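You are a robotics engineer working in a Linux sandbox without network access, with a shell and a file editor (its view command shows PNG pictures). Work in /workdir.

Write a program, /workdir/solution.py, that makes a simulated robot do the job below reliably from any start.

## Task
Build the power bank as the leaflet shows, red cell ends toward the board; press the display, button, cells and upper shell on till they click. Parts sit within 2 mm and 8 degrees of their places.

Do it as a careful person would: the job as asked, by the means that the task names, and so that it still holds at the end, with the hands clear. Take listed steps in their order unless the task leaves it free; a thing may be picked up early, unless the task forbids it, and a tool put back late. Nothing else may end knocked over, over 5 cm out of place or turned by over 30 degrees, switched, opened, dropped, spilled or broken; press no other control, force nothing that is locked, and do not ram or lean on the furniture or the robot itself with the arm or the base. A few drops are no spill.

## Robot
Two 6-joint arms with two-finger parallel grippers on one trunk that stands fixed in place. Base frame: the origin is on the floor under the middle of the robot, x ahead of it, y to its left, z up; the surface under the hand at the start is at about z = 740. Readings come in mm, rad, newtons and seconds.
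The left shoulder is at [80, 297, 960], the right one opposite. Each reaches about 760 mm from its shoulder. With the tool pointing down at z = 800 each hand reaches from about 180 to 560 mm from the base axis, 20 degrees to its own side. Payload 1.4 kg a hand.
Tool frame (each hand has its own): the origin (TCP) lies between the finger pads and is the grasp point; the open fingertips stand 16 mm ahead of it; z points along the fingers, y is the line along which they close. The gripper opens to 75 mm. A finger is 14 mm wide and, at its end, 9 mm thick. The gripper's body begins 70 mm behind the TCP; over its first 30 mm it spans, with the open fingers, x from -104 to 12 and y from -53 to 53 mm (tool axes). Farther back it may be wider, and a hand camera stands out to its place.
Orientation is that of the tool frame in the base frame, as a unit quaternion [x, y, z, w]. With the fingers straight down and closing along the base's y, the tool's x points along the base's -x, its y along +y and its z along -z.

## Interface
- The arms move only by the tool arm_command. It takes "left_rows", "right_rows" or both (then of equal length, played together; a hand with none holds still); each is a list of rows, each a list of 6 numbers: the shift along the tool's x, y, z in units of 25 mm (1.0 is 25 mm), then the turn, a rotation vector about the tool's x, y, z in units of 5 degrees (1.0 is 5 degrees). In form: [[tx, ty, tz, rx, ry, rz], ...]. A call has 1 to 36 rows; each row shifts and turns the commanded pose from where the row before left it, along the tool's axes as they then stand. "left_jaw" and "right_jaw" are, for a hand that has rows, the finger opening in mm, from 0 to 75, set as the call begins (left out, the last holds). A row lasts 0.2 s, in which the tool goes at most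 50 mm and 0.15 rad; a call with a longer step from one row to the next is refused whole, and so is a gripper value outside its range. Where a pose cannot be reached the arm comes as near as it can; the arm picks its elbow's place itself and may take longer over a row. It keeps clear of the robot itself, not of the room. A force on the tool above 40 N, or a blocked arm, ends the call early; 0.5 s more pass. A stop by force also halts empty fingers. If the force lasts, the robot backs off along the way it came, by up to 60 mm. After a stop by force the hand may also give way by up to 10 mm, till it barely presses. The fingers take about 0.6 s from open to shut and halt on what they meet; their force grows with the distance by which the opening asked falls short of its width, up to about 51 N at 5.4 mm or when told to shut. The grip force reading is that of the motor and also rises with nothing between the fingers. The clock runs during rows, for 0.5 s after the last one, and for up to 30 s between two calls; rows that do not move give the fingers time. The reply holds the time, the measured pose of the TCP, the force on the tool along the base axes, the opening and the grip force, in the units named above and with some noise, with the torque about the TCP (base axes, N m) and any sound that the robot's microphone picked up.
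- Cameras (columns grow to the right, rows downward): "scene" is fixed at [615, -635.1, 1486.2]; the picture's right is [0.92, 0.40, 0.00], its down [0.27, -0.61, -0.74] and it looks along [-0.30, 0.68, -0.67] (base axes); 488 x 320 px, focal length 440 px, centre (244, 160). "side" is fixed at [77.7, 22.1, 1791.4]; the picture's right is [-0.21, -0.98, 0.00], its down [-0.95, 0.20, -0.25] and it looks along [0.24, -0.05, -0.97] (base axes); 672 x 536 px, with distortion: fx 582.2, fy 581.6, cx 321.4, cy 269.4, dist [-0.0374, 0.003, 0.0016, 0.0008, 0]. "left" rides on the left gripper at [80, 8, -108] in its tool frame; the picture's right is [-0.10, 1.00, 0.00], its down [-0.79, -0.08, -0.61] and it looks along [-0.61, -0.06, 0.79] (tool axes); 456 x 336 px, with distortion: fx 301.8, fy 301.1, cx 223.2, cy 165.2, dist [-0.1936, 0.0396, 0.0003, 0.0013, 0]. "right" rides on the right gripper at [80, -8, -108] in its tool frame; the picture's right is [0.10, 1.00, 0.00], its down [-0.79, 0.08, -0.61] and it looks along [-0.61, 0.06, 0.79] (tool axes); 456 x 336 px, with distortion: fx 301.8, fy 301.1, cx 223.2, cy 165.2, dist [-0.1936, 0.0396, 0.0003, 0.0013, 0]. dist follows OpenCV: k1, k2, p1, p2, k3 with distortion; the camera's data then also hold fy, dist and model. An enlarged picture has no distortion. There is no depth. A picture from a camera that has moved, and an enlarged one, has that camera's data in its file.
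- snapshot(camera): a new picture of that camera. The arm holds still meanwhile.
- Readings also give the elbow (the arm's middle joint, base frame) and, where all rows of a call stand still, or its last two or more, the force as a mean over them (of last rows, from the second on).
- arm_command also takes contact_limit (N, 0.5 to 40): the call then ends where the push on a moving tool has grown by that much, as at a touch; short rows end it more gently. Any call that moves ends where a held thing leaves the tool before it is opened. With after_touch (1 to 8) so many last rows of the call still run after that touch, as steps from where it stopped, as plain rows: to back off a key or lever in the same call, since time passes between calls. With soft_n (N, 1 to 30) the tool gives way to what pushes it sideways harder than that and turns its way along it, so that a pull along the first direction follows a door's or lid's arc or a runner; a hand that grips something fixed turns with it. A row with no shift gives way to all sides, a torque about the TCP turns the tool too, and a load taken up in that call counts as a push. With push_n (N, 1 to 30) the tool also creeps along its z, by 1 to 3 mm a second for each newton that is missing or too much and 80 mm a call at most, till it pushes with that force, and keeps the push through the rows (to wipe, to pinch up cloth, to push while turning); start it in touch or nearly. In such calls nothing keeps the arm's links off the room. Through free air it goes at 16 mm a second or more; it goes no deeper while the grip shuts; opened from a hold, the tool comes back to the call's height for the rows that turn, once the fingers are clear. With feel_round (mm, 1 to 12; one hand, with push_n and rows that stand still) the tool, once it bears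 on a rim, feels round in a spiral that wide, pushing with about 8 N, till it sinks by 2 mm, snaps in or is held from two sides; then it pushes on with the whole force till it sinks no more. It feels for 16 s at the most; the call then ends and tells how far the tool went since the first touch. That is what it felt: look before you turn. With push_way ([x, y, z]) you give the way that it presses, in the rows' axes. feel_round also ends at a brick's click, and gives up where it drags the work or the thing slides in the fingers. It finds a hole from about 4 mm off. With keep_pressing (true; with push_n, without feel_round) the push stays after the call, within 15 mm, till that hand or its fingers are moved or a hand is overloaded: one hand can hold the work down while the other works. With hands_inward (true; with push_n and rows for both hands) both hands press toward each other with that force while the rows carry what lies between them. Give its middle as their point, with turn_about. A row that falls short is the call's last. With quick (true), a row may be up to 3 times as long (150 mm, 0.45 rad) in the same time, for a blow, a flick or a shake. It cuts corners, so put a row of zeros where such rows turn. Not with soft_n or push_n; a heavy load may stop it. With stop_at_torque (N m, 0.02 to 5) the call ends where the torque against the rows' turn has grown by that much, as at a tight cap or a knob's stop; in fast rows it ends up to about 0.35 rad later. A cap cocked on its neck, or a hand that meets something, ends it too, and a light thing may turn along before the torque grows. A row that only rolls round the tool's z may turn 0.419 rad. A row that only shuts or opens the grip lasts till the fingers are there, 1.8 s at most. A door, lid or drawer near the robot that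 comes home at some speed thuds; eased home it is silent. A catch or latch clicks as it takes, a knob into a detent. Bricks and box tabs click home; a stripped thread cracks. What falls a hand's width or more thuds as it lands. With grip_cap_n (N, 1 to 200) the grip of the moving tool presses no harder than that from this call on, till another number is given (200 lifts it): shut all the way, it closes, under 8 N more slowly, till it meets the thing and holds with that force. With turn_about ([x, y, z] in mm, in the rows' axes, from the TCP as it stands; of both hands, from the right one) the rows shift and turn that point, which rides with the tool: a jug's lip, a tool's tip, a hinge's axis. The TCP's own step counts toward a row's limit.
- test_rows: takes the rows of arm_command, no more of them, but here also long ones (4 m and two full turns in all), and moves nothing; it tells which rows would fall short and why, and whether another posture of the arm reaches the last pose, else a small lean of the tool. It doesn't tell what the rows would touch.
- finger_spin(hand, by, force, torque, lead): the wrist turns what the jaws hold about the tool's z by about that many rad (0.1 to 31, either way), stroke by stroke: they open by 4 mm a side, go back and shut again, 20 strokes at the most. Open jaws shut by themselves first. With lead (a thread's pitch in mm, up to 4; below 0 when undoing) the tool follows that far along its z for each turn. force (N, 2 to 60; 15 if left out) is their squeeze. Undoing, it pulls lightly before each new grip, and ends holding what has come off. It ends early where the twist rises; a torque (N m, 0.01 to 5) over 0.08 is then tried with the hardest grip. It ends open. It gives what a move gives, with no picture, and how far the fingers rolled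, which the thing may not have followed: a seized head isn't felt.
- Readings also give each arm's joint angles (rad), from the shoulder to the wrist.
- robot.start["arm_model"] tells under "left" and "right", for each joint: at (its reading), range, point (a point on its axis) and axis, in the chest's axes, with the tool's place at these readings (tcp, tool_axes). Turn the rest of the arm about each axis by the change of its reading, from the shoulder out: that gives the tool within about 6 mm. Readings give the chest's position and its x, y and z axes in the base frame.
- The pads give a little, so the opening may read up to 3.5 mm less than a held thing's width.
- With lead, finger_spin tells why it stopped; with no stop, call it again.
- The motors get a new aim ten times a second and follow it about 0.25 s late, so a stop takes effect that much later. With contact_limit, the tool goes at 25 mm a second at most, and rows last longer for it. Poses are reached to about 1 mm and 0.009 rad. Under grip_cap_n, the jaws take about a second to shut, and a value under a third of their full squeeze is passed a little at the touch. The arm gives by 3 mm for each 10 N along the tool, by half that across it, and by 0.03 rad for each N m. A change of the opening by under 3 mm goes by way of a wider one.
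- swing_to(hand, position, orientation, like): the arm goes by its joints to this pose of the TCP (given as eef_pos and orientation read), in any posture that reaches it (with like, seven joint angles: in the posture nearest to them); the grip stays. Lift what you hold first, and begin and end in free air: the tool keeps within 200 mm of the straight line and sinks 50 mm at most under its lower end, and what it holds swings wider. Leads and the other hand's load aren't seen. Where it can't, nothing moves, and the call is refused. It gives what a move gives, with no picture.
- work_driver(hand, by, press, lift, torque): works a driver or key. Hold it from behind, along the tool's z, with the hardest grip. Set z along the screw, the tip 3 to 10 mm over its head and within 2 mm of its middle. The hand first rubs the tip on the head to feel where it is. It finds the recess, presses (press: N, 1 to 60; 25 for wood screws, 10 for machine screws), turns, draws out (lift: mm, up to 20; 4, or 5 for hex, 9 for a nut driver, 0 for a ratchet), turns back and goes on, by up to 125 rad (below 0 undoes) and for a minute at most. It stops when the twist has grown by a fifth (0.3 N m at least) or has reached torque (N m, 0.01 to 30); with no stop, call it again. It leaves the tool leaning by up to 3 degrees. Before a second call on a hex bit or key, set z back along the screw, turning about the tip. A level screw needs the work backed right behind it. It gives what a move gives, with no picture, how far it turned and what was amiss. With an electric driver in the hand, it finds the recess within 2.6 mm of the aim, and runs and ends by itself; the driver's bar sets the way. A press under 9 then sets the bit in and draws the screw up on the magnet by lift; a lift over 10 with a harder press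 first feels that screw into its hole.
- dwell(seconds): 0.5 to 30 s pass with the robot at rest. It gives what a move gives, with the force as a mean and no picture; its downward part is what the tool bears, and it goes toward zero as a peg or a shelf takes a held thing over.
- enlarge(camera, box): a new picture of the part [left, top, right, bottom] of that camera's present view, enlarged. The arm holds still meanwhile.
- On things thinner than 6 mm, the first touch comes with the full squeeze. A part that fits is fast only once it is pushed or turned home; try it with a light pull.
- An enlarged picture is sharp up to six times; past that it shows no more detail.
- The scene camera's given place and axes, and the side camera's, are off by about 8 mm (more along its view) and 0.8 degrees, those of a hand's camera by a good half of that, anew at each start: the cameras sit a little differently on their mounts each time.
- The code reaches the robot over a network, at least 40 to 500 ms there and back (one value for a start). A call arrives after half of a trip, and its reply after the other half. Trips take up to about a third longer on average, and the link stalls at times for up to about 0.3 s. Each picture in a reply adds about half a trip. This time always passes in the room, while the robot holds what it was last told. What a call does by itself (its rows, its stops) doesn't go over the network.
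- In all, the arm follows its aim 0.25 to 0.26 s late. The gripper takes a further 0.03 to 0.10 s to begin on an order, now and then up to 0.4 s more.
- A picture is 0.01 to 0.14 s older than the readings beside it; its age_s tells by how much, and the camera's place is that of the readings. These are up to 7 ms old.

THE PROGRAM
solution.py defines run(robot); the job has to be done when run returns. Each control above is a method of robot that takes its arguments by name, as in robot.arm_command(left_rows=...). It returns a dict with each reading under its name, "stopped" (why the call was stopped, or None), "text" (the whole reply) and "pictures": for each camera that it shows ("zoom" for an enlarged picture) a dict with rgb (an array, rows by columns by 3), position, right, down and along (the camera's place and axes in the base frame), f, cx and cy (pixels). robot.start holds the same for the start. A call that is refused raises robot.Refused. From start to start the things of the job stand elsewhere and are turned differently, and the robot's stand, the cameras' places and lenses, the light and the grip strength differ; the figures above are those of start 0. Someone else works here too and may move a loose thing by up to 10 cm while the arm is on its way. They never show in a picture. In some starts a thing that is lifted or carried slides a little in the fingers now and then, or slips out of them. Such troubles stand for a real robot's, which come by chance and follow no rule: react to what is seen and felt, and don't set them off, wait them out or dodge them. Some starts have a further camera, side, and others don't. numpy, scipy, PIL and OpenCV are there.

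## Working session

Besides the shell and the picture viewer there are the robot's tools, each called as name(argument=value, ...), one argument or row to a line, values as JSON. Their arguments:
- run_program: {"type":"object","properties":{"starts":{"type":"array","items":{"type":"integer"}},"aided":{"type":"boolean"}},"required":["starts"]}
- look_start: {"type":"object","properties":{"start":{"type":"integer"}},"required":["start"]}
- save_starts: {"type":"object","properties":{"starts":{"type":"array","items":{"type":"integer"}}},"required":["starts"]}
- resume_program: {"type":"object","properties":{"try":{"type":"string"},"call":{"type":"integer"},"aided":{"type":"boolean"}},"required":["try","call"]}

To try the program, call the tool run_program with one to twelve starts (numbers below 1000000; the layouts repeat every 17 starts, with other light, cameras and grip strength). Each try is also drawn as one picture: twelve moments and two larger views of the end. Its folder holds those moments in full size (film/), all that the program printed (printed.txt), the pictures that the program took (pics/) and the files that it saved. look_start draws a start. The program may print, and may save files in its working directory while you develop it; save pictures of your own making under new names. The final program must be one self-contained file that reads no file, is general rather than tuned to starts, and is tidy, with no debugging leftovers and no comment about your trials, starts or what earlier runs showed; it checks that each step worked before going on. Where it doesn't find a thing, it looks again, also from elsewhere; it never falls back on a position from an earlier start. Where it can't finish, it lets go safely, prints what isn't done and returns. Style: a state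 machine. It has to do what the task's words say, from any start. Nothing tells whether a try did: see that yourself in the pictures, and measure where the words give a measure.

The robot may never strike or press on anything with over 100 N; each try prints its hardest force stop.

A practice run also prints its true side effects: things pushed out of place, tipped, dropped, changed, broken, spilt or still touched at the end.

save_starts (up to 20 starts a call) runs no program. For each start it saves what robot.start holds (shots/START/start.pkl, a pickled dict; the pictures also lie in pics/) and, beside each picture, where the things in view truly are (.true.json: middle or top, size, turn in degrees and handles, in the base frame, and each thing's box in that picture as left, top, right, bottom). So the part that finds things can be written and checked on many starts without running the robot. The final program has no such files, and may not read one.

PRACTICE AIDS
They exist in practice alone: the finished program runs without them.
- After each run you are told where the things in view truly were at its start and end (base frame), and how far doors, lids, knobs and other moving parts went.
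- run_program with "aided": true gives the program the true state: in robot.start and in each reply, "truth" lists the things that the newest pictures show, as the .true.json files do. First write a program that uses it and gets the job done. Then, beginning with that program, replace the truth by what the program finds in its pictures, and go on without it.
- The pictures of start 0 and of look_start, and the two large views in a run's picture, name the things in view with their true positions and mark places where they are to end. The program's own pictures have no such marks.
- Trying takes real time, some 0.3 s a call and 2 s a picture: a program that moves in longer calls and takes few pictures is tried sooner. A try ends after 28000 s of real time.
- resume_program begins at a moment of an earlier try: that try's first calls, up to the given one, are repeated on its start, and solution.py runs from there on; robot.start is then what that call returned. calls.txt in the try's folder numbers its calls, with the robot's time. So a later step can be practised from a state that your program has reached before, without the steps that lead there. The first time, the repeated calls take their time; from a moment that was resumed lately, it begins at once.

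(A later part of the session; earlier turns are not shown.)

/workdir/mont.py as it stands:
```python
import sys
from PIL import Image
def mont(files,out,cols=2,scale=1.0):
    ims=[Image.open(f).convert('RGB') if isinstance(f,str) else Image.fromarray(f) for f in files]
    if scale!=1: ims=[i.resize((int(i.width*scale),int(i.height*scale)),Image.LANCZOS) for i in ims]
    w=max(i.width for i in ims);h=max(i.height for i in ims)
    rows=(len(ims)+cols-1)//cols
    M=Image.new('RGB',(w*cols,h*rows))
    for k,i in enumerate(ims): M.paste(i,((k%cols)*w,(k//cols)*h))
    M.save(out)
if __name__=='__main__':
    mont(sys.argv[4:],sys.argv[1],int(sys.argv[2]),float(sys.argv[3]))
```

View /workdir/runs/037_start214/film.png

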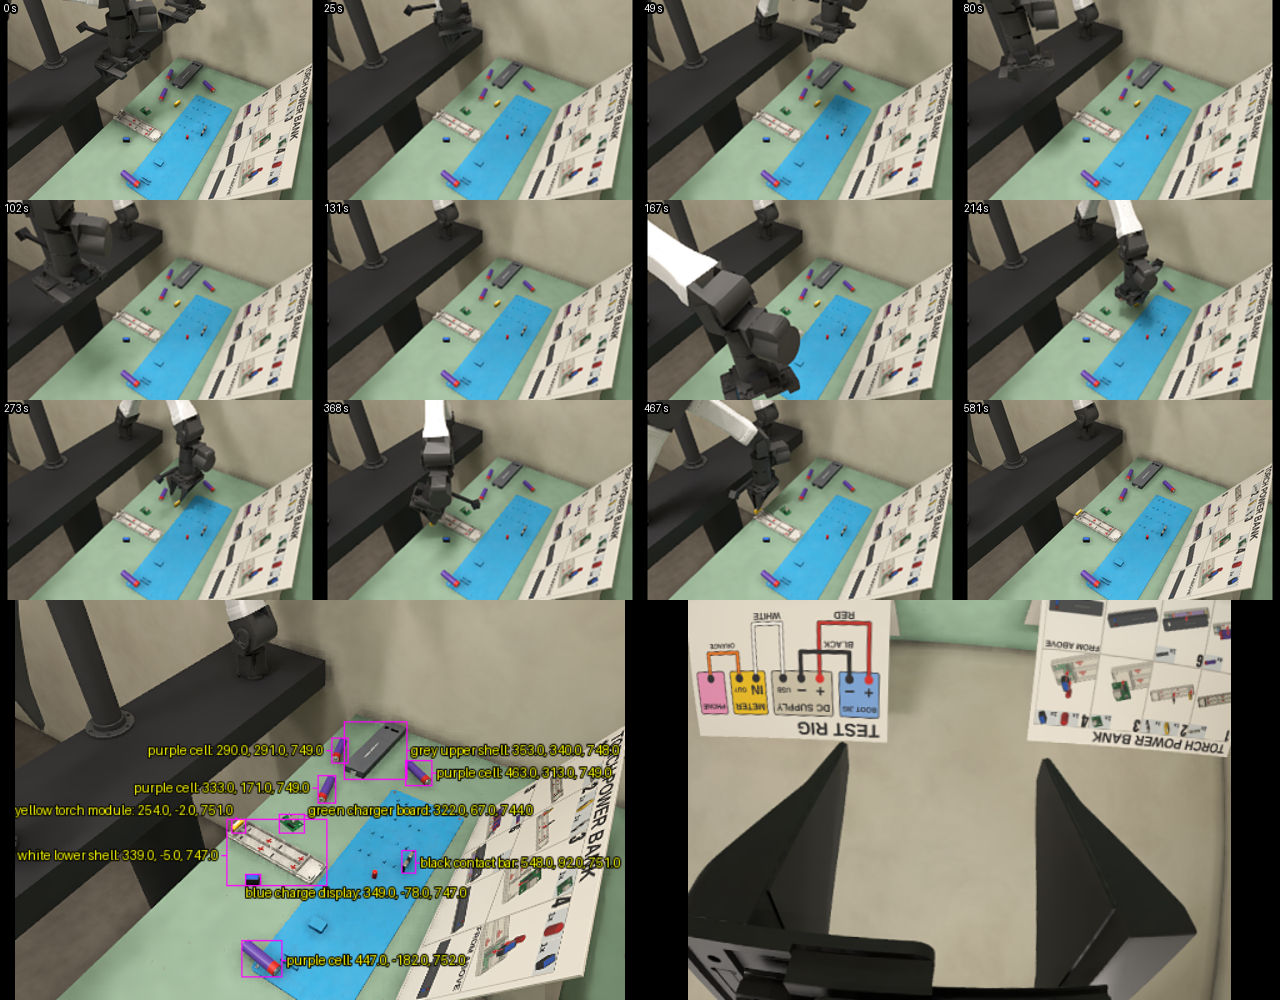

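```bash
cd /workdir; cat src/65_search.py; grep -n "contact bar" runs/037_start214/notes.txt | cut -c1-170
```

```text
# ---------------------------------------------------------------------------
# Finding things
# ---------------------------------------------------------------------------

WIDEST_PART = 60.0


class Window:
    """A square grid of samples about a point of a picture, to compare a shape's colours with."""

    def __init__(self, picture, kind, shape, point, others, margin, grain):
        self.picture, self.shape = picture, shape
        self.step = max(grain * picture.scale(point), 1.0)
        self.half, self.margin = (math.ceil(mm * picture.scale(point) / self.step) for mm in (1.2 * shape.reach, margin))
        offsets = self.step * np.arange(-self.half - self.margin, self.half + self.margin + 1)
        self.pixels = picture.project(point) + np.stack(np.meshgrid(offsets, offsets), -1)
        behind = picture.render(others, self.pixels.reshape(-1, 2))[1].reshape(self.pixels.shape[:2])
        self.visible = picture.holds(self.pixels) & (behind != UNKNOWN)
        other = np.maximum(picture.suits(behind, self.pixels), picture.suits(BACKGROUND, self.pixels)) + 0.01
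        self.gains, self.weights = {}, np.ones(len(COLOURS))
        for colour in set(shape.colour) - {UNKNOWN}:
            own = picture.suits(colour, self.pixels)
            self.gains[colour] = np.float32(self.visible * (own - other) / (own + other))
        # The floor, a wall or a sheet may have the part's colour, but they are too wide to be the part.
        main, radius = self.gains[shape.colour[0]], 0.65 * WIDEST_PART * picture.scale(point) / self.step
        core = cv2.distanceTransform(np.uint8(main > 0), cv2.DIST_L2, 3) > radius
        main[cv2.distanceTransform(np.uint8(~core), cv2.DIST_L2, 3) < radius] = -0.5
        if kind.signs is not None:
            self.weights[kind.signs] = 6
        if HOLE in self.gains:
            self.gains[HOLE] = -main
        # Metal mirrors what is about it, so those colours tell nothing against it.
        self.mirrored = other > picture.suits(METAL, self.pixels) + 0.02
        if METAL in self.gains:
            self.gains[METAL][self.mirrored] = 0

    def colours(self, T, pixels):
        return self.picture.render([(self.shape, T)], pixels.reshape(-1, 2))[1].reshape(pixels.shape[:2])

    def best_shift(self, T):
        """The shape's score where it fits best, and its pose moved there across the bench."""
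        drawn = self.colours(T, self.pixels[self.margin:-self.margin, self.margin:-self.margin])
        scores = sum(self.weights[colour] * cv2.matchTemplate(gain, np.float32(drawn == colour), cv2.TM_CCORR)
                     for colour, gain in self.gains.items())
        moved = (np.unravel_index(scores.argmax(), scores.shape)[::-1] - np.full(2, self.margin)) * self.step
        middle = apply(T, self.shape.middle)
        there = self.picture.onto_plane(self.picture.project(middle) + moved, middle[2])[0]
        return float(scores.max()), pose(there - middle) @ T

    def likeness(self, T):
        """How well the colours in and about the shape suit it, up to 1, and the share of it that is in view."""
        drawn = self.colours(T, self.pixels)
        inside = drawn != BACKGROUND
        rim = cv2.dilate(np.uint8(inside), np.ones((2 * self.margin + 1,) * 2)) > cv2.dilate(np.uint8(inside), np.ones((3, 3)))
        own = sum(self.weights[colour] * gain[drawn == colour].sum() for colour, gain in self.gains.items())
        spill = (self.gains[self.shape.colour[0]][rim] > 0).sum()
        counted = self.weights[drawn[inside & self.visible & (drawn != UNKNOWN) & ~(self.mirrored & (drawn == METAL))]].sum()
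        return (own - spill) / (counted + spill + 1), (inside & self.visible).sum() / (inside.sum() + 1)


def mark_evidence(picture, T, others, middle, radius, hole):
    """From -1 to 1: whether a round hole, or a plain place, shows where it should; 0 where that is out of sight."""
    angles = np.arange(24) * 15 * DEG
    rings = np.array([0.2, 0.45, 0.7, 1.25, 1.5])[:, None, None] * np.c_[np.cos(angles), np.sin(angles), 0 * angles]
    points = apply(T, middle + radius * rings).reshape(-1, 3)
    pixels = picture.project(points)
    facing = unit(picture.eye[:3, 3] - apply(T, middle)) @ T[:3, 2] * (1 if middle[2] > 0 else -1)
    hidden = picture.render(others, pixels)[0] < apply(inv(picture.eye), points)[:, 2] - 3
    if facing * radius * picture.scale(points[0]) < 2 or facing < 0.25 or hidden.any() or not picture.holds(pixels).all():
        return 0.0
    tone = cv2.remap(picture.tone[..., 0], np.float32(pixels[None]), None, cv2.INTER_LINEAR).reshape(5, -1)
    off = np.abs(tone - np.median(tone[3:]))
    inside, rim = off[:3].mean(), off[3:].mean()
    return float(np.clip((inside - 1.5 * rim - 0.04 if hole else 0.1 - inside - rim) / 0.05, -1, 1))


def likeness(picture, kind, shape, T, others):
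    alike, in_view = Window(picture, kind, shape, apply(T, shape.middle), others, 4, shape.reach / 70).likeness(T)
    return alike + 0.1 * sum(mark_evidence(picture, T, others, *mark) for mark in kind.marks), in_view


@dataclass
class Match:
    fit: Fit
    likeness: float
    in_view: float

    def sure(self):
        return (self.likeness > min(0.45, 0.8 - self.fit.support / 2) and self.fit.support > 0.6
                and self.fit.count >= 15 and self.in_view > 0.7)

    def rank(self):
        return self.likeness + self.fit.support / 2 + 0.03 * self.fit.T[2, 2]


def recognise(picture, kind, shape, point, others, tumbled=False):
    """Tries a shape in all the ways in which it can rest near a point, or has tumbled there; gives the best match."""
    window = Window(picture, kind, shape, point + 8 * Z, others, shape.reach, shape.reach / 22)
    guesses = []
    for face in kind.faces:
        yaws = np.arange(1 if kind.spin is not None and face[kind.spin] and not tumbled else 24) * 15 * DEG
        tilts = [about(shape.middle, axis, angle * DEG) for number, axis in enumerate(np.eye(3)) for angle in (-28, 28)
                 if tumbled and not axis @ face and number != kind.spin]
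        for tilt in [SAME, *tilts]:
            tries = [window.best_shift(kind.resting(face, point, yaw) @ tilt) for yaw in yaws]
            guesses += [(score, T) for k, (score, T) in enumerate(tries)
                        if score >= max(tries[k - 1][0], tries[(k + 1) % len(tries)][0])]
    guesses.sort(key=lambda guess: -guess[0])
    matches = []
    for score, T in guesses[:10 if tumbled else 6]:
        if score < 0.7 * guesses[0][0]:
            break
        near = Window(picture, kind, shape, apply(T, shape.middle), others, shape.reach / 6, shape.reach / 35)
        for axis in (Z, X, Y, Z, X, Y) if tumbled else (Z,):
            turned = (about(apply(T, shape.middle), axis, angle * DEG) @ T for angle in (0, -3, 3, -6, 6, -9, 9))
            T = max(map(near.best_shift, turned), key=lambda guess: guess[0])[1]
        tilt = 0.05 if shape.reach > 50 else 0.12
        fit = fit_shape(picture, shape, T, T, np.diag(np.square([5, 5, 5, tilt, tilt, tilt])), others)
        matches.append(Match(fit, *likeness(picture, kind, shape, fit.T, others)))
    return max(matches, default=Match(Fit(SAME), -1, 0), key=Match.rank)


def patches(picture, kind, scene, shell=None):
    """Points under the patches of a kind's colour that lie amid bench or mat, or on a shell; the largest first."""
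    own, ground, covered = picture.suits(kind.colour), picture.suits(BACKGROUND), picture.covered(scene, 5)
    mask, upon = (own > 0.1) & (own > ground), np.zeros_like(covered)
    if shell is not None:
        upon = picture.covered([shell], 5) & ~picture.covered([entry for entry in scene if entry[0] is not shell[0]], 3)
        thick = np.ones((math.ceil(2.5 * picture.scale(shell[1][:3, 3])),) * 2)
        upon &= cv2.morphologyEx(np.uint8(mask & (own > picture.suits(WHITE))), cv2.MORPH_OPEN, thick) > 0
    mask = cv2.morphologyEx(np.uint8(mask & ~covered | upon), cv2.MORPH_CLOSE, np.ones((3, 3)))
    _, labels, sizes, centres = cv2.connectedComponentsWithStats(mask)
    reach, found = kind.shape.reach, []
    ring = (reach + 8) * np.array([(math.cos(a), math.sin(a), 0) for a in np.arange(24) * 15 * DEG])
    for (_, _, width, height, area), centre, raised in zip(sizes[1:], centres[1:], np.bincount(labels.ravel(), upon.ravel())[1:]):
        point = picture.onto_plane(centre, BENCH_TOP + 8 + 7 * raised / area)[0]
        scale = picture.scale(point)
        if area < max(5, (0.15 * reach * scale) ** 2) or max(width, height) > (3 * reach * kind.number + 10) * scale:
            continue
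        around = picture.project(point + ring)
        u, v = np.int32(around[picture.holds(around)].T)
        if (ground[v, u] > 0.03).sum() > 0.35 * (~covered[v, u]).sum() or raised:
            found.append((-area, len(found), point - 8 * Z))
    return [point for _, _, point in sorted(found)]


def ground_under(picture, shape, T, others):
    """What a thing rests on, judged by the colours about its foot."""
    rim = outline_of(apply(T, shape.corners), 8)
    away = rim - rim.mean(0)
    rim += 4 * away / np.linalg.norm(away, axis=1, keepdims=True)
    pixels = picture.project(np.c_[rim, np.full(len(rim), BENCH_TOP)])
    _, colours, owner, _ = picture.render([(shape, T), *others], pixels)
    free = picture.holds(pixels) & (owner != 0) & (colours != UNKNOWN)
    bench, mat = (picture.suits(colour, pixels[free]) for colour in (BENCH, MAT))
    bench, mat = (((a > b) & (a > 0.005)).sum() / (free.sum() + 0.1) for a, b in ((bench, mat), (mat, bench)))
    if bench + mat < 0.6:
        return Ground(5, 6, 0.25)
    return Ground() if mat < 0.03 and bench > 0.8 else Ground(MAT_THICKNESS * mat / (bench + mat), 1.3, 0.05)


class Finder:
    def __init__(self, world):
        self.world = world
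        self.misses = []    # kinds and places at which a thing was looked for closely, in vain
        self.leads = []     # kinds and places that are worth a closer look, each with its promise

    def adopt(self, arm, thing, picture, match):
        ground = ground_under(picture, self.world.whole_shape(thing), match.fit.T, self.world.scene(arm, thing))
        thing.put(match.fit.T)
        thing.confirmed = False
        self.world.take_in(arm, thing, picture, match.fit)
        thing.rest(ground)

    def match(self, arm, thing, picture, point):
        """The best match near a point. A thing that has been lost may have fallen, and lie in any way."""
        shape, others = self.world.whole_shape(thing), self.world.scene(arm, thing)
        match = recognise(picture, thing.kind, shape, point, others)
        if self.was_lost(thing.kind) and match.likeness > 0.1 and match.rank() < 1.25:
            tumbled = recognise(picture, thing.kind, shape, point, others, True)
            match = tumbled if tumbled.rank() > match.rank() + 0.08 else match
        return match

    def was_lost(self, kind):
        return any(lost is kind for lost, _ in self.misses)

    def examine(self, arm, thing, point):
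        """Looks closely at a point, and takes a thing to lie there if it surely shows."""
        shape = self.world.whole_shape(thing)
        for _ in range(2):
            picture = arm.picture([point + 8 * Z], 1.2 * shape.reach + 12)
            match = self.match(arm, thing, picture, point)
            middle = apply(match.fit.T, shape.middle)
            if match.likeness < 0.3 or picture.holds(picture.project(apply(match.fit.T, shape.points))).all():
                break
            point = np.r_[middle[:2], point[2]]
        misses = sum(kind is thing.kind and np.linalg.norm(middle - place) < 12 for kind, place in self.misses)
        if match.sure() and misses < 4:
            self.adopt(arm, thing, picture, match)
        elif match.likeness > 0.35 and match.fit.support > 0.4 and not misses:
            self.leads.append((match.rank(), thing.kind, middle))

    def best_leads(self, kinds):
        """Takes the few most promising places for these kinds off the list."""
        places = []
        for _, kind, place in sorted(self.leads, key=lambda lead: -lead[0]):
            if kind in kinds and all(np.linalg.norm(place - other) > 50 for other in places):
                places.append(place)
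        self.leads = [lead for lead in self.leads if lead[1] not in kinds]
        return places[:3]

    def in_view(self, arm, thing, picture):
        corners = apply(thing.pose(), thing.kind.shape.corners)
        hidden = picture.render(robot_shapes(arm), picture.project(corners))[2] >= 0
        return (np.abs(arm.pixels(corners) - 0.5) < 0.48).all() and not hidden.any()

    def spot(self, arm, picture):
        """Goes through a wide picture: measures the loose things known to be in it, and seeks the missing ones."""
        for kind in KINDS:
            for thing in self.world.loose(kind):
                picture.eye = arm.eye()
                if thing.known and thing.carrier is None and self.in_view(arm, thing, picture):
                    thing.known = self.world.see(arm, thing)
        for kind in KINDS:
            tried, shell = [], self.world.shell
            upon = (LOWER.shape, shell.pose()) if shell.known and self.was_lost(kind) else None
            while missing := [thing for thing in self.world.loose(kind) if not thing.known]:
                picture.eye = arm.eye()
                points = [point for point in patches(picture, kind, self.world.scene(arm), upon)
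                          if all(np.linalg.norm(point - old) > 0.6 * kind.shape.reach for old in tried)]
                if not points or len(tried) >= 5 + kind.number:
                    break
                tried.append(points[0])
                self.examine(arm, missing[0], points[0])

    def confirm(self, arm, thing):
        """Looks at a thing from near by; tells whether it lies as was thought, and else learns how it does."""
        shape, point = self.world.whole_shape(thing), np.r_[thing.middle()[:2], max(thing.points()[:, 2].min(), BENCH_TOP)]
        picture = arm.picture(thing.points(), 14)
        seen = self.world.measure(arm, thing, picture, 10)
        match = self.match(arm, thing, picture, point)
        before = likeness(picture, thing.kind, shape, thing.pose(), self.world.scene(arm, thing))[0]
        if match.sure() and (not seen or match.likeness > before + 0.06 and match.in_view > 0.95):
            self.adopt(arm, thing, picture, match)
            return False
        if not seen:
            self.lose(arm, thing)
        agrees = np.abs(apply(match.fit.T, shape.corners) - apply(thing.pose(), shape.corners)).max() < 15
        thing.confirmed |= bool(seen and agrees and match.sure() and match.in_view > 0.9)
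        return seen

    def lose(self, arm, thing):
        """Notes that a thing is not where it was, and looks round for it."""
        self.misses.append((thing.kind, thing.middle()))
        self.leads.append((1.0, thing.kind, np.r_[thing.middle()[:2], BENCH_TOP]))
        thing.hand_to(None)
        thing.known = False
        self.spot(arm, arm.picture())


28:29   rec contact bar False -0.04 0.06 4 1.00 [339.8, 271.8, 740.8] [1.0, 0.0, 0.0]
29:30   rec contact bar False 0.11 0.33 13 0.93 [327.6, 382.5, 742.4] [1.0, 0.0, 0.0]
30:31   rec contact bar False 0.02 0.41 25 1.00 [309.3, 446.0, 746.4] [-0.0, -0.0, -1.0]
31:32   rec contact bar False 0.05 0.42 25 1.00 [309.3, 445.7, 746.6] [-0.0, -0.0, -1.0]
32:33   rec contact bar False 0.07 0.40 17 1.00 [490.7, 455.7, 742.1] [1.0, 0.0, 0.0]
48:50   rec contact bar False 0.05 0.04 2 0.98 [209.5, 306.9, 742.3] [1.0, 0.0, 0.0]
49:51   rec contact bar False 0.13 0.18 6 0.96 [620.8, -322.3, 746.9] [-0.0, -0.0, -1.0]
50:52   rec contact bar False 0.27 0.53 25 0.86 [393.2, 306.6, 743.4] [1.0, 0.0, 0.0]
51:53   rec contact bar False 0.09 0.44 26 0.95 [265.9, 19.4, 748.2] [-0.0, -0.0, -1.0]
52:54   rec contact bar False 0.24 0.23 16 1.00 [243.8, -15.7, 742.0] [1.0, 0.0, 0.0]
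53:55   rec contact bar False 0.25 0.14 11 1.00 [232.7, -85.3, 748.3] [-0.0, -0.0, -1.0]
63:69   rec contact bar False 0.44 0.86 8 0.17 [666.6, -347.1, 742.2] [1.0, 0.0, 0.0]
64:70   rec contact bar False 0.46 0.82 14 0.21 [653.6, -330.1, 747.7] [-0.0, -0.0, -1.0]
65:71   rec contact bar False 0.20 0.42 29 0.99 [418.4, 466.8, 742.0] [1.0, 0.0, 0.0]
66:72   rec contact bar False 0.23 0.49 23 0.97 [562.5, 288.6, 743.6] [1.0, 0.0, 0.0]
67:73   rec contact bar False 0.32 0.55 52 1.00 [547.3, 112.0, 748.3] [-0.0, -0.0, -1.0]
68:74   rec contact bar False 0.24 0.19 9 1.00 [764.6, -375.6, 745.4] [-0.0, -0.0, -1.0]
70:80   rec contact bar False 0.36 0.56 59 1.00 [548.1, 108.4, 749.2] [-0.0, -0.0, -1.0]
71:81   rec contact bar False 0.36 0.25 6 0.84 [1131.7, -116.9, 749.8] [-0.0, -0.0, -1.0]
72:82   rec contact bar False 0.28 0.58 16 0.38 [789.8, -381.3, 745.7] [-0.0, -0.0, -1.0]
79:96   rec contact bar False 0.35 0.57 38 0.82 [237.2, -99.9, 743.3] [1.0, 0.0, 0.0]
80:97   rec contact bar False 0.19 0.44 35 1.00 [237.8, -121.1, 743.2] [1.0, 0.0, 0.0]
81:98   rec contact bar False 0.20 0.51 35 0.98 [237.8, -113.2, 742.6] [1.0, 0.0, 0.0]
82:99   rec contact bar False 0.50 1.00 54 0.52 [549.6, 110.0, 748.0] [-0.0, -0.0, -1.0]
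83:100   rec contact bar False 0.51 0.99 54 0.52 [549.6, 110.0, 748.1] [-0.0, -0.0, -1.0]
84:101   rec contact bar False 0.22 0.55 20 0.87 [482.5, -498.9, 739.4] [1.0, 0.0, 0.0]
85:102   rec contact bar False 0.49 0.75 22 0.39 [624.8, 110.8, 748.1] [-0.0, -0.0, -1.0]
86:103   rec contact bar False 0.43 0.70 41 0.90 [627.8, 89.2, 747.4] [-0.0, -0.0, -1.0]
87:104   rec contact bar False 0.38 0.64 41 0.97 [628.1, 85.9, 747.5] [-0.0, -0.0, -1.0]
88:105   rec contact bar False 0.39 0.65 41 0.96 [628.7, 85.6, 747.1] [-0.0, -0.0, -1.0]
93:114   rec contact bar False 0.62 0.80 14 0.41 [578.8, -541.8, 742.3] [1.0, 0.0, 0.0]
94:115   rec contact bar False 0.61 0.80 14 0.44 [579.0, -541.3, 742.0] [1.0, 0.0, 0.0]
95:116   rec contact bar False 0.18 0.17 8 0.88 [482.4, -501.3, 741.7] [1.0, 0.0, 0.0]
96:117   rec contact bar False 0.35 0.43 8 0.65 [727.6, 467.6, 747.9] [-0.0, -0.0, -1.0]
97:118   rec contact bar False 0.33 0.30 6 0.80 [739.6, 473.9, 744.3] [-0.0, -0.0, -1.0]
98:119   rec contact bar False 0.00 0.00 0 0.00 [388.7, -491.4, 748.0] [0.0, 0.0, 1.0]
99:120   rec contact bar False 0.09 0.17 12 1.00 [234.0, -364.7, 742.0] [1.0, 0.0, 0.0]
100:121   rec contact bar False 0.15 0.82 9 0.09 [447.4, -518.6, 742.1] [1.0, 0.0, 0.0]
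103:128   rec contact bar False 0.32 0.75 68 1.00 [548.3, 108.3, 748.0] [-0.0, -0.0, -1.0]
104:129   rec contact bar False 0.04 0.15 8 1.00 [683.5, -477.2, 741.6] [1.0, 0.0, 0.0]
105:130   rec contact bar False -1.00 0.00 0 0.00 [0.0, 0.0, 8.0] [-0.0, -0.0, -1.0]
106:131   rec contact bar False -1.00 0.00 0 0.00 [0.0, 0.0, 8.0] [-0.0, -0.0, -1.0]
107:132   rec contact bar False 0.38 0.56 38 1.00 [641.5, -79.9, 748.4] [-0.0, -0.0, -1.0]
108:133   rec contact bar False 0.36 0.66 38 0.95 [637.4, -32.9, 748.5] [-0.0, -0.0, -1.0]
110:139   rec contact bar False 0.34 0.69 64 1.00 [547.7, 108.0, 747.9] [-0.0, -0.0, -1.0]
111:140   rec contact bar False -0.02 0.12 8 1.00 [691.3, -473.8, 746.8] [-0.0, -0.0, -1.0]
112:141   rec contact bar False 0.34 0.70 67 1.00 [547.8, 107.9, 748.3] [-0.0, -0.0, -1.0]
113:142   rec contact bar False 0.25 0.57 22 0.95 [963.9, -298.3, 747.7] [-0.0, -0.0, -1.0]
114:143   rec contact bar False 0.01 0.22 5 0.23 [492.8, -353.1, 747.0] [-0.0, -0.0, -1.0]
115:144   rec contact bar False 0.29 0.66 44 1.00 [654.5, -388.8, 747.9] [-0.0, -0.0, -1.0]
117:153   rec contact bar False 0.27 0.45 34 0.72 [620.1, 201.2, 748.0] [-0.0, -0.0, -1.0]
118:154   rec contact bar False 0.36 0.59 76 1.00 [547.0, 105.9, 750.5] [-0.0, -0.0, -1.0]
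119:155   rec contact bar False 0.25 0.54 20 1.00 [703.6, -492.5, 741.6] [1.0, 0.0, 0.0]
120:156   rec contact bar False 0.28 0.20 10 0.92 [867.9, 341.2, 745.2] [-0.0, -0.0, -1.0]
121:157   rec contact bar False 0.38 0.46 35 1.00 [613.5, 268.5, 747.5] [-0.0, -0.0, -1.0]
122:158   rec contact bar False 0.25 0.48 21 1.00 [706.6, -486.3, 747.4] [-0.0, -0.0, -1.0]
123:166   rec contact bar False -1.00 0.00 0 0.00 [0.0, 0.0, 8.0] [-0.0, -0.0, -1.0]
124:167   rec contact bar False -0.15 0.24 3 0.07 [331.5, -629.5, 742.1] [1.0, 0.0, 0.0]
125:168   rec contact bar False 0.07 0.32 20 1.00 [625.8, -367.8, 742.5] [1.0, 0.0, 0.0]
126:169   rec contact bar False -1.00 0.00 0 0.00 [0.0, 0.0, 8.0] [-0.0, -0.0, -1.0]
127:170   rec contact bar False -1.00 0.00 0 0.00 [0.0, 0.0, 8.0] [-0.0, -0.0, -1.0]
128:171   rec contact bar False -0.04 0.23 3 0.10 [357.3, -702.7, 742.6] [1.0, 0.0, 0.0]
129:176   rec contact bar True 0.49 0.78 51 0.84 [483.1, -509.3, 739.4] [1.0, 0.0, 0.0]
130:177   rec contact bar True 0.47 0.79 51 0.83 [483.6, -509.6, 739.1] [1.0, 0.0, 0.0]
131:177   see contact bar 0.79 51 [7.0 -4.4 15.1 | 110.5 -9.3 139.2]
141:177 THING contact bar [482.9, -506.3, 742.5] 91.25 [1.0, 0.0, 0.0]
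228:318 MOVE contact bar right 94 False 14.88
229:323 UNSEEN contact bar 0.35 44 [0.4 -9.4 0.7 | 0.1 -0.2 0.0]
230:323   rec contact bar False 0.39 0.43 44 1.00 [473.2, -501.5, 746.9] [0.0, 0.0, 1.0]
231:325   rec contact bar False -0.07 0.05 6 1.00 [615.8, -457.1, 742.1] [1.0, 0.0, 0.0]
232:326   rec contact bar False 0.39 0.37 29 1.00 [474.3, -562.9, 746.7] [0.0, 0.0, 1.0]
233:326   rec contact bar* False 0.36 0.51 35 1.00 [479.5, -561.9, 748.8] [0.0, 0.0, 1.0]
234:327   rec contact bar False 0.54 0.81 22 0.34 [565.6, -670.4, 747.8] [-0.0, -0.0, -1.0]
235:327   rec contact bar* False 0.53 0.81 21 0.39 [565.0, -665.3, 749.1] [-0.0, -0.0, -1.0]
236:328   rec contact bar False 0.04 0.18 14 1.00 [596.9, -493.9, 744.8] [1.0, 0.0, 0.0]
237:333   rec contact bar False -0.05 0.14 8 1.00 [594.4, -720.5, 750.3] [0.0, 0.0, 1.0]
238:334   rec contact bar False 0.22 0.34 24 1.00 [477.6, -562.7, 747.8] [0.0, 0.0, 1.0]
239:334   rec contact bar* False 0.46 0.48 28 1.00 [478.4, -565.6, 748.2] [0.0, 0.0, 1.0]
240:335   rec contact bar False 0.00 0.19 12 1.00 [609.7, -364.1, 742.2] [1.0, 0.0, 0.0]
241:336   rec contact bar False 0.28 0.53 41 1.00 [487.5, -633.6, 747.9] [-0.0, -0.0, -1.0]
242:336   rec contact bar* False 0.32 0.57 48 1.00 [489.8, -632.8, 748.7] [-0.0, -0.0, -1.0]
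243:337   rec contact bar False 0.30 0.84 17 0.14 [251.3, -725.5, 743.6] [1.0, 0.0, 0.0]
244:337   rec contact bar* False 0.68 0.93 25 0.17 [250.6, -713.7, 742.5] [1.0, 0.0, 0.0]
245:338   rec contact bar False 0.39 0.71 29 0.94 [258.4, -670.1, 748.2] [-0.0, -0.0, -1.0]
246:338   rec contact bar* True 0.60 0.77 24 0.82 [257.4, -655.7, 747.6] [-0.0, -0.0, -1.0]
247:338   see contact bar 0.77 24 [-5.1 -12.5 -0.1 | -134.6 20.7 80.0]
248:338 MOVE contact bar right 6 True 2.42
249:342 UNSEEN contact bar 0.39 52 [-14.7 13.0 -5.7 | 0.2 -0.5 0.1]
250:342   rec contact bar False 0.51 0.38 49 1.00 [239.4, -642.9, 742.5] [1.0, 0.0, 0.0]
251:342   rec contact bar* False 0.54 0.58 47 0.96 [239.1, -640.0, 742.8] [1.0, 0.0, 0.0]
252:344   rec contact bar False -0.10 0.36 4 0.11 [321.8, -554.5, 742.7] [1.0, 0.0, 0.0]
253:345   rec contact bar False 0.02 0.30 15 1.00 [333.9, -698.1, 747.3] [-0.0, -0.0, -1.0]
254:346   rec contact bar False 0.07 0.64 32 0.99 [345.8, -636.0, 747.4] [-0.0, -0.0, -1.0]
255:351   rec contact bar False 0.90 0.00 0 0.04 [586.0, -662.8, 742.5] [1.0, 0.0, 0.0]
256:351   rec contact bar* False 0.88 0.00 0 0.03 [569.0, -657.5, 748.0] [-0.0, -0.0, -1.0]
257:352   rec contact bar False 0.86 1.00 8 0.07 [567.9, -661.1, 748.0] [-0.0, -0.0, -1.0]
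258:353   rec contact bar False 0.24 0.51 34 0.99 [242.0, -524.8, 742.7] [1.0, 0.0, 0.0]
259:353   rec contact bar* False 0.30 0.55 34 0.97 [241.9, -526.3, 742.4] [1.0, 0.0, 0.0]
260:354   rec contact bar False -0.04 0.04 1 0.40 [498.0, -774.3, 742.5] [1.0, 0.0, 0.0]
261:359   rec contact bar False 0.30 0.60 46 1.00 [487.2, -568.5, 746.1] [-0.0, -0.0, -1.0]
262:359   rec contact bar* False 0.29 0.63 50 1.00 [484.5, -568.2, 748.4] [-0.0, -0.0, -1.0]
263:360   rec contact bar False 0.36 0.29 7 0.85 [656.2, -1057.2, 742.3] [1.0, 0.0, 0.0]
264:360   rec contact bar* False 0.46 0.54 13 0.83 [658.7, -1061.8, 740.0] [1.0, 0.0, 0.0]
265:361   rec contact bar False 0.36 0.24 5 0.53 [650.8, -1038.4, 746.9] [-0.0, -0.0, -1.0]
266:361   rec contact bar* True 0.45 0.80 15 0.81 [657.3, -1065.1, 741.0] [1.0, 0.0, 0.0]
267:361   see contact bar 0.80 15 [-13.4 23.5 11.8 | 103.7 98.5 -55.6]
268:361 MOVE contact bar left 0 True inf
```

```bash
cd /workdir; rm -f tmp/*; cat dev/ov.py; ls runs/037_start214/m{073,080,099,128,139,154,177,338}*; python3 -c "
import glob;from mont import mont
fs=[f for c in '073 080 099 128 139 154 177 338'.split() for f in sorted(glob.glob('runs/037_start214/m%s_*con.jpg'%c))[-1:]]
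mont(fs,'tmp/a.png',4,1)"
```

```text
import sys,glob;sys.path.insert(0,'/workdir')
from mont import mont
import os
for f in glob.glob('/workdir/tmp/*'):os.remove(f)
d=glob.glob('/workdir/runs/%s'%sys.argv[1])[0]
from replay import picfiles
fs=[f for c in sys.argv[2:] for f in (sorted(glob.glob('%s/m%03d_*'%(d,int(c)))) or [picfiles(d)[int(c)]])]
mont(fs,'/workdir/tmp/a.png',min(4,len(fs)),1)
runs/037_start214/m073_52_con.jpg
runs/037_start214/m080_55_con.jpg
runs/037_start214/m099_65_con.jpg
runs/037_start214/m128_86_con.jpg
runs/037_start214/m139_91_con.jpg
runs/037_start214/m154_99_con.jpg
runs/037_start214/m177_107_con.jpg
runs/037_start214/m338_156_con.jpg
runs/037_start214/m338_157_con.jpg
```

```bash
cd /workdir; cat src/25_palette.py src/30_vision.py; sed -n 1,76p src/22_models.py | grep -n -A8 "BAR_SOLIDS"
```

```text
# For each colour, the blobs of tones in which it shows: share, middle, and the lower triangle of its spread's root.
# Tones are relative to that of the lit bench. Glossy colours mirror the bench and the mat.
PALETTE = {
    BENCH: [(0.62, (-0.23, -0.01, -0.01), (0.224, 0.003, 0.020, 0.006, 0.004, 0.022)),
            (0.38, (-0.66, -0.01, -0.03), (0.256, -0.003, 0.021, 0.005, 0.005, 0.032))],
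    MAT: [(0.67, (0.01, -0.71, 0.39), (0.208, -0.011, 0.062, -0.004, -0.001, 0.022)),
          (0.33, (-0.49, -0.65, 0.41), (0.247, -0.006, 0.083, 0.007, -0.013, 0.037))],
    WHITE: [(0.50, (-0.01, 0.18, 0.10), (0.250, -0.001, 0.020, 0.014, -0.001, 0.025)),
            (0.40, (-0.46, 0.19, 0.07), (0.322, -0.003, 0.021, 0.011, -0.004, 0.027)),
            (0.09, (-0.38, 0.03, 0.00), (0.212, 0.017, 0.083, -0.015, -0.092, 0.074))],
    BLACK: [(0.54, (-1.27, 0.17, 0.11), (0.301, -0.001, 0.024, 0.013, -0.004, 0.030)),
            (0.28, (-1.43, 0.05, 0.03), (0.319, 0.008, 0.050, -0.002, 0.020, 0.033)),
            (0.19, (-1.62, -0.05, 0.20), (0.293, -0.035, 0.117, 0.018, -0.055, 0.042))],
    GREY: [(0.75, (-0.66, 0.15, 0.16), (0.248, 0.000, 0.018, 0.005, -0.002, 0.021)),
           (0.25, (-1.17, 0.14, 0.11), (0.232, 0.001, 0.039, 0.005, 0.006, 0.028))],
    METAL: [(0.34, (-0.23, 0.19, 0.08), (0.344, -0.004, 0.026, 0.015, -0.009, 0.034)),
            (0.28, (-0.45, 0.02, -0.05), (0.255, 0.001, 0.032, 0.005, 0.013, 0.025)),
            (0.19, (-0.25, -0.51, 0.33), (0.198, -0.006, 0.080, 0.001, -0.010, 0.020)),
            (0.19, (-0.40, 0.04, 0.12), (0.261, 0.016, 0.127, 0.016, -0.066, 0.080))],
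    YELLOW: [(0.65, (0.02, 0.33, -1.11), (0.282, -0.013, 0.037, 0.016, -0.098, 0.237)),
             (0.35, (-0.55, 0.26, -0.83), (0.301, 0.017, 0.069, -0.085, -0.184, 0.168))],
    RED: [(0.47, (-0.29, 1.11, 0.05), (0.330, 0.030, 0.164, 0.018, -0.013, 0.046)),
          (0.39, (-0.02, 1.40, 0.00), (0.233, 0.017, 0.061, 0.007, -0.011, 0.034)),
          (0.14, (-0.45, 1.19, 0.25), (0.324, 0.117, 0.120, -0.042, -0.031, 0.040))],
    PURPLE: [(0.48, (-0.22, 0.44, 0.88), (0.217, 0.003, 0.029, 0.004, 0.017, 0.033)),
             (0.32, (-0.62, 0.38, 0.74), (0.398, -0.001, 0.051, 0.016, 0.073, 0.053)),
             (0.20, (-0.56, 0.25, 0.64), (0.261, 0.014, 0.090, 0.027, -0.015, 0.230))],
    BLUE: [(0.52, (-0.14, -0.51, 0.81), (0.311, 0.011, 0.036, -0.002, -0.011, 0.024)),
           (0.48, (0.02, -0.41, 0.76), (0.264, -0.032, 0.069, 0.005, -0.026, 0.025))],
    GREEN: [(0.55, (-0.78, -0.33, -0.19), (0.349, 0.059, 0.183, 0.038, 0.084, 0.033)),
            (0.45, (-0.56, -0.77, -0.36), (0.236, -0.013, 0.117, -0.002, 0.031, 0.025))],
    FINGER: [(0.74, (-1.20, 0.13, 0.08), (0.222, -0.005, 0.036, 0.008, 0.003, 0.037)),
             (0.26, (-1.10, 0.01, 0.18), (0.208, -0.002, 0.082, 0.012, -0.043, 0.044))],
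}


# ---------------------------------------------------------------------------
# Pictures: colours, edges and the fitting of shapes
# ---------------------------------------------------------------------------

TONE_LOW, TONE_HIGH, TONE_STEPS = np.array([-3.0, -1.8, -2.4]), np.array([0.7, 1.8, 1.8]), np.array([25, 181, 211])


def tones(rgb):
    """Brightness and two colour ratios, all as logarithms."""
    logs = np.log(rgb + np.float32(10))
    return np.stack([np.log(rgb.max(-1) + np.float32(10)),
                     logs[..., 0] - logs[..., 1], logs[..., 2] - logs[..., 1]], -1)


def colour_table():
    """For each step of tone, how likely it is to be each colour."""
    grid = np.stack(np.meshgrid(*map(np.linspace, TONE_LOW, TONE_HIGH, TONE_STEPS), indexing="ij"), -1).reshape(-1, 3)
    table = np.zeros((len(COLOURS), len(grid)), np.float32)
    for colour, blobs in PALETTE.items():
        for share, middle, triangle in blobs:
            root = np.zeros((3, 3))
            root[np.tril_indices(3)] = triangle
            far = (((grid - middle) @ np.linalg.inv(root).T) ** 2).sum(1)
            table[colour] += share / np.linalg.det(root) * (1 + far / 5) ** -4
    table **= 0.7
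    table /= table.sum(0) + 0.2
    table[BACKGROUND] = table[BENCH] + table[MAT]
    return table


SUITS = colour_table()
USUAL_BENCH_TONE = (5.15, -0.18, -0.16)


def bench_tone(rgb):
    """The tone of the lit bench in a picture, or None where too little of it shows."""
    tone = tones(rgb[::2, ::2].astype(np.float32)).reshape(-1, 3)
    tone = tone[(np.abs(tone[:, 1] + 0.19) < 0.13) & (np.abs(tone[:, 2] + 0.16) < 0.12) & (tone[:, 0] > 4.3)]
    if len(tone) < 1500:
        return None
    lit = tone[tone[:, 0] >= np.median(tone[:, 0])]
    return np.median(lit, 0)


class Picture:
    """An undistorted picture. `eye` is the camera's pose in the frame in which shapes are placed."""

    def __init__(self, data, balance, eye=np.eye(4)):
        self.f, self.centre = data["f"], np.array([data["cx"], data["cy"]])
        self.rgb = cv2.GaussianBlur(np.asarray(data["rgb"], np.float32), (0, 0), 0.6)
        self.size = np.array(self.rgb.shape[1::-1])
        self.eye = eye
        self.tone = tones(self.rgb) - np.float32(balance)
        steps = np.rint((self.tone - TONE_LOW) / (TONE_HIGH - TONE_LOW) * (TONE_STEPS - 1)).astype(np.int32)
        self.index = np.ravel_multi_index(tuple(np.moveaxis(steps, -1, 0)), TONE_STEPS, mode="clip").astype(np.int32)

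    def project(self, points):
        local = apply(inv(self.eye), points)
        return self.centre + self.f * local[..., :2] / np.maximum(local[..., 2:], 1.0)

    def rays(self, pixels):
        pixels = np.atleast_2d(pixels)
        return np.c_[(pixels - self.centre) / self.f, np.ones(len(pixels))] @ self.eye[:3, :3].T

    def onto_plane(self, pixels, height):
        rays = self.rays(pixels)
        return self.eye[:3, 3] + rays * ((height - self.eye[2, 3]) / rays[:, 2:])

    def scale(self, point):
        """Pixels to the mm at a point."""
        return self.f / max(apply(inv(self.eye), point)[2], 20)

    def holds(self, pixels, margin=0):
        return ((pixels >= margin) & (pixels <= self.size - 1 - margin)).all(-1)

    def suits(self, colour, pixels=None):
        if pixels is None:
            return SUITS[colour][self.index]
        u, v = np.moveaxis(np.clip(np.rint(pixels), 0, self.size - 1).astype(int), -1, 0)
        return SUITS[colour, self.index[v, u]]

    def render(self, scene, pixels):
        """Depth, colour, shape and solid seen at these pixels, for a scene of (shape, pose) pairs."""
        rays = self.rays(pixels)
        depth, colour = np.full(len(rays), np.inf), np.full(len(rays), BACKGROUND)
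        owner, solid = np.full(len(rays), -1), np.full(len(rays), -1)
        for number, (shape, T) in enumerate(scene):
            far, which = shape.cast(apply(inv(T), self.eye[:3, 3]), rays @ T[:3, :3])
            nearer = far < depth
            depth[nearer], colour[nearer] = far[nearer], shape.colour[which[nearer]]
            owner[nearer], solid[nearer] = number, which[nearer]
        return depth, colour, owner, solid

    def covered(self, scene, margin):
        """The pixels that a scene covers, with so many more about them."""
        pixels = np.stack(np.meshgrid(*(np.arange(0.5, n, 2) for n in self.size)), -1)
        owner = self.render(scene, pixels.reshape(-1, 2))[2].reshape(pixels.shape[:2])
        return cv2.resize(cv2.dilate(np.uint8(owner >= 0), np.ones((margin | 1,) * 2)), tuple(self.size)) > 0


@dataclass
class Outline:
    """Points on a shape's visible colour edges in one picture."""
    points: np.ndarray      # in the shape's frame
    pixels: np.ndarray
    normals: np.ndarray     # in the picture, from the inner colour to the outer
    inner: np.ndarray
    outer: np.ndarray
    rim: np.ndarray         # whether the outer side lies off the shape, so that anything may show there
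    glossy: np.ndarray      # whether glare or a mirror image may hide the edge


def find_outline(picture, shape, T, others=(), spacing=5.0, most=500):
    edges = shape.outline(apply(inv(T), picture.eye[:3, 3]))
    ends = shape.points[edges[:, :2]]
    ahead = apply(inv(picture.eye) @ T, ends)[..., 2].min(1) > 20
    edges, ends = edges[ahead], ends[ahead]
    tips = picture.project(apply(T, ends))
    along = tips[:, 1] - tips[:, 0]
    lengths = np.linalg.norm(along, axis=1) + 1e-9
    total = np.r_[0, np.cumsum(lengths)]
    marks = np.arange(spacing / 2, total[-1], spacing)
    which = np.searchsorted(total, marks) - 1
    places = (marks - total[which]) / lengths[which]
    points = ends[which, 0] + places[:, None] * (ends[which, 1] - ends[which, 0])
    pixels = picture.project(apply(T, points))
    keep = np.flatnonzero(picture.holds(pixels, 3))
    keep = keep[::max(1, len(keep) // (3 * most))]
    which, points, pixels = which[keep], points[keep], pixels[keep]
    normals = (along / lengths[:, None])[which][:, ::-1] * (1, -1)
    sides = np.vstack([pixels + step * normals for step in (-0.6, 0.6, -2, 2)])
    depth, colour, owner, solid = (a.reshape(4, -1) for a in picture.render([(shape, T), *others], sides))
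    own_depth = apply(inv(picture.eye) @ T, points)[:, 2]
    own = (owner == 0) & (solid == edges[which, 4])
    flip = own[1].astype(int)
    rows = np.arange(len(points))
    inner, outer = colour[flip, rows], colour[1 - flip, rows]
    keep = ((own[0] != own[1]) & (inner != outer) & (inner < HOLE) & (outer < HOLE) & (colour[:2] == colour[2:]).all(0)
            & (depth[1 - flip, rows] > own_depth - 1.5 * own_depth / picture.f - 1.0))
    normals = normals * (1 - 2 * flip)[:, None]
    # Seen from low down, a cell's underside mirrors the ground and cannot be told from it.
    sight = picture.eye[:3, 3] - T[:3, 3]
    if sight[2] < 0.45 * np.linalg.norm(sight) and PURPLE in shape.colour[:1]:
        keep &= points @ T[2, :3] > -0.6 * shape.high[2]
    grazing = np.abs(depth[2 + flip, rows].clip(0, 1e4) - own_depth) > 5 * own_depth / picture.f
    glossy = (inner == METAL) | (outer == METAL) | (inner == BLACK) & grazing
    return Outline(*(a[keep] for a in (points, pixels, normals, inner, outer, owner[1 - flip, rows] != 0, glossy)))


def find_edges(picture, outline, reach):
    """Seeks each outline point's edge along its normal: the offsets in pixels and how clear they are, 0 to 1."""
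    side = 4
    steps = np.arange(-reach - side, reach + side + 1)
    line = (outline.pixels[:, None] + steps[:, None] * outline.normals[:, None]).astype(np.float32)
    across = (outline.normals[:, None, ::-1] * (1, -1)).astype(np.float32)
    rgb = sum(cv2.remap(picture.rgb, line + k * across, None, cv2.INTER_LINEAR, borderMode=cv2.BORDER_REPLICATE)
              for k in (-1.5, 0, 1.5)) / 3
    inner, outer = picture.suits(outline.inner[:, None], line), picture.suits(outline.outer[:, None], line)
    outer, n = np.maximum(outer, 0.02 * outline.rim[:, None] - inner), len(steps)

    def mean(values, offsets):
        return sum(values[:, side + k:n - side + k] for k in offsets) / len(offsets)

    share = 1 / (inner + outer + 0.01)
    before, after = mean(inner * share, (-4, -3, -2)), mean(outer * share, (2, 3, 4))
    slope = np.linalg.norm(rgb[:, 2:] - rgb[:, :-2], axis=2)[:, side - 2:n - side]
    left, middle, right = slope[:, :-2], slope[:, 1:-1], slope[:, 2:]
    contrast = middle / (middle + 4 + 0.05 * mean(rgb.max(2), (0,)))
    clarity = before * after * contrast * (middle >= left) * (middle >= right)
    best = (clarity * (1 - 0.35 * (steps[side:-side] / reach) ** 2)).argmax(1)
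    rows = np.arange(len(best))
    left, middle, right = left[rows, best], middle[rows, best], right[rows, best]
    return best - reach + 0.5 * (right - left) / np.maximum(2 * middle - left - right, 1e-3), clarity[rows, best]


def edge_slopes(picture, T, outline):
    """How each outline point moves along its normal, in pixels, with a twist of the shape."""
    to_camera = inv(picture.eye) @ T
    local = apply(to_camera, outline.points)
    lean = -(outline.normals * local[:, :2]).sum(1) / local[:, 2]
    push = (np.c_[outline.normals, lean] * (picture.f / local[:, 2:])) @ to_camera[:3, :3]
    return np.c_[push, np.cross(outline.points, push)], picture.f / local[:, 2]


@dataclass
class Fit:
    """A shape's pose, with the cost of a twist t away from it: t @ information @ t / 2 - pull @ t."""
    T: np.ndarray
    support: float = 0.0    # the share of the expected outline that was found
    count: int = 0          # outline points found
    information: np.ndarray = None
    pull: np.ndarray = None


def fit_shape(picture, shape, T, prior, spread, others=(), reaches=(10, 6, 3, 2)):
    """Moves a shape from T till its outline lies on the picture's edges, as far as `spread` about `prior` allows."""
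    stiffness = np.linalg.inv(spread + 1e-10 * np.eye(6))
    for reach in reaches:
        outline = find_outline(picture, shape, T, others)
        if len(outline.points) < 6:
            return Fit(T)
        offsets, clarity = find_edges(picture, outline, reach)
        slopes, scale = edge_slopes(picture, T, outline)
        noise = np.hypot(0.45, 0.06 * scale)
        weight = np.clip(clarity / 0.4, 0, 1) ** 2 / (3 * noise) ** 2
        stray, step = twist(inv(prior) @ T), np.zeros(6)
        for width in np.geomspace(max(reach, 2), max(reach / 3, 1), 5):
            robust = weight / (1 + ((offsets - slopes @ step) / (width * noise / 0.6)) ** 2) ** 2
            information = slopes.T @ (slopes * robust[:, None])
            step = np.linalg.solve(information + stiffness, slopes.T @ (robust * offsets) - stiffness @ stray)
        T = T @ untwist(step)
    left = offsets - slopes @ step
    good = (np.abs(left) < 2.2 * noise) & (clarity > 0.15)
    middle = outline.points.mean(0)
    sight = middle - apply(inv(T), picture.eye[:3, 3])
    lever = np.vstack([np.cross(middle, np.eye(3)).T, np.eye(3)])
    flaw = 0.004 ** 2 * lever @ lever.T
    flaw[:3, :3] += 0.08 ** 2 * np.eye(3) + 0.005 ** 2 * np.outer(sight, sight)
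    damping = np.linalg.inv(np.eye(6) + information @ flaw)
    support = float(np.average(good, weights=np.where(outline.glossy & ~good, 0.3, 1)))
    return Fit(T, support, int(good.sum()), damping @ information, damping @ slopes.T @ (robust * left))


def slide_shape(picture, shape, T, others=(), reach=40):
    """A shape's pose, moved across the picture to where its outline best parts its colours."""
    outline = find_outline(picture, shape, T, others, most=80)
    if len(outline.points) < 8:
        return T
    keep = slice(None, None, max(1, len(outline.points) // 120))
    pixels, normals, inner, outer = (a[keep] for a in (outline.pixels, outline.normals, outline.inner, outline.outer))
    best = np.zeros(2)
    for stride in (max(reach / 10, 1.5), 1.0):
        steps = np.arange(-reach, reach + 0.1, stride)
        shifts = best + np.stack(np.meshgrid(steps, steps), -1).reshape(-1, 2)
        scores = 0
        for way, wanted, unwanted in ((-1, inner, outer), (1, outer, inner)):
            probes = pixels + way * (1.5 + stride * 0.7) * normals + shifts[:, None]
            yes, no = picture.suits(wanted, probes), picture.suits(unwanted, probes)
            scores = scores + (picture.holds(probes) * (yes - no) / (yes + no + 0.02)).mean(1) / 2
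        best, reach = shifts[(scores - 1e-4 * np.abs(shifts).sum(1)).argmax()], math.ceil(stride)
    middle = apply(T, outline.points.mean(0))
    before, after = picture.rays(picture.project(middle) + np.array([(0, 0), best]))
    eye = picture.eye[:3, 3]
    return shift(*eye) @ pose(rotation=rotation_onto(before, after)) @ shift(*-eye) @ T


56:BAR_SOLIDS = [rounded(BLACK, both(2.5), both(20.48), (0, 16.05), 0.3),
57-              *(box(METAL, both(2.53), (s * 5.17, s * 17.31), (2.92, 16.08)) for s in (-1, 1))]
58-BOARD_SOLIDS = [box(GREEN, both(13.57), both(19.94), (0, 1.38)),
59-                box(METAL, (0.08, 13.6), both(6.96), (1.38, 8.17)),
60-                roofed(BLACK, both(2.55, -7.22), both(8, -6.94), (1.38, 5.25), both(1.82, -7.22), both(7.28, -6.94), 1.06),
61-                box(METAL, both(3.47, -7.17), both(3.47, 13.02), (1.38, 3.99)),
62-                lathe(BLACK, [(3.99, 1.96), (6.57, 1.96), (8.16, 1.15)], (-7.17, 13.02), sides=10),
63-                box(UNKNOWN, (12.6, 13.65), both(6.46), (1.88, 7.67)),
64-                *(box(UNKNOWN, both(2.3, 8), both(2.3, y), (0.38, 1.43)) for y in both(15))]
```

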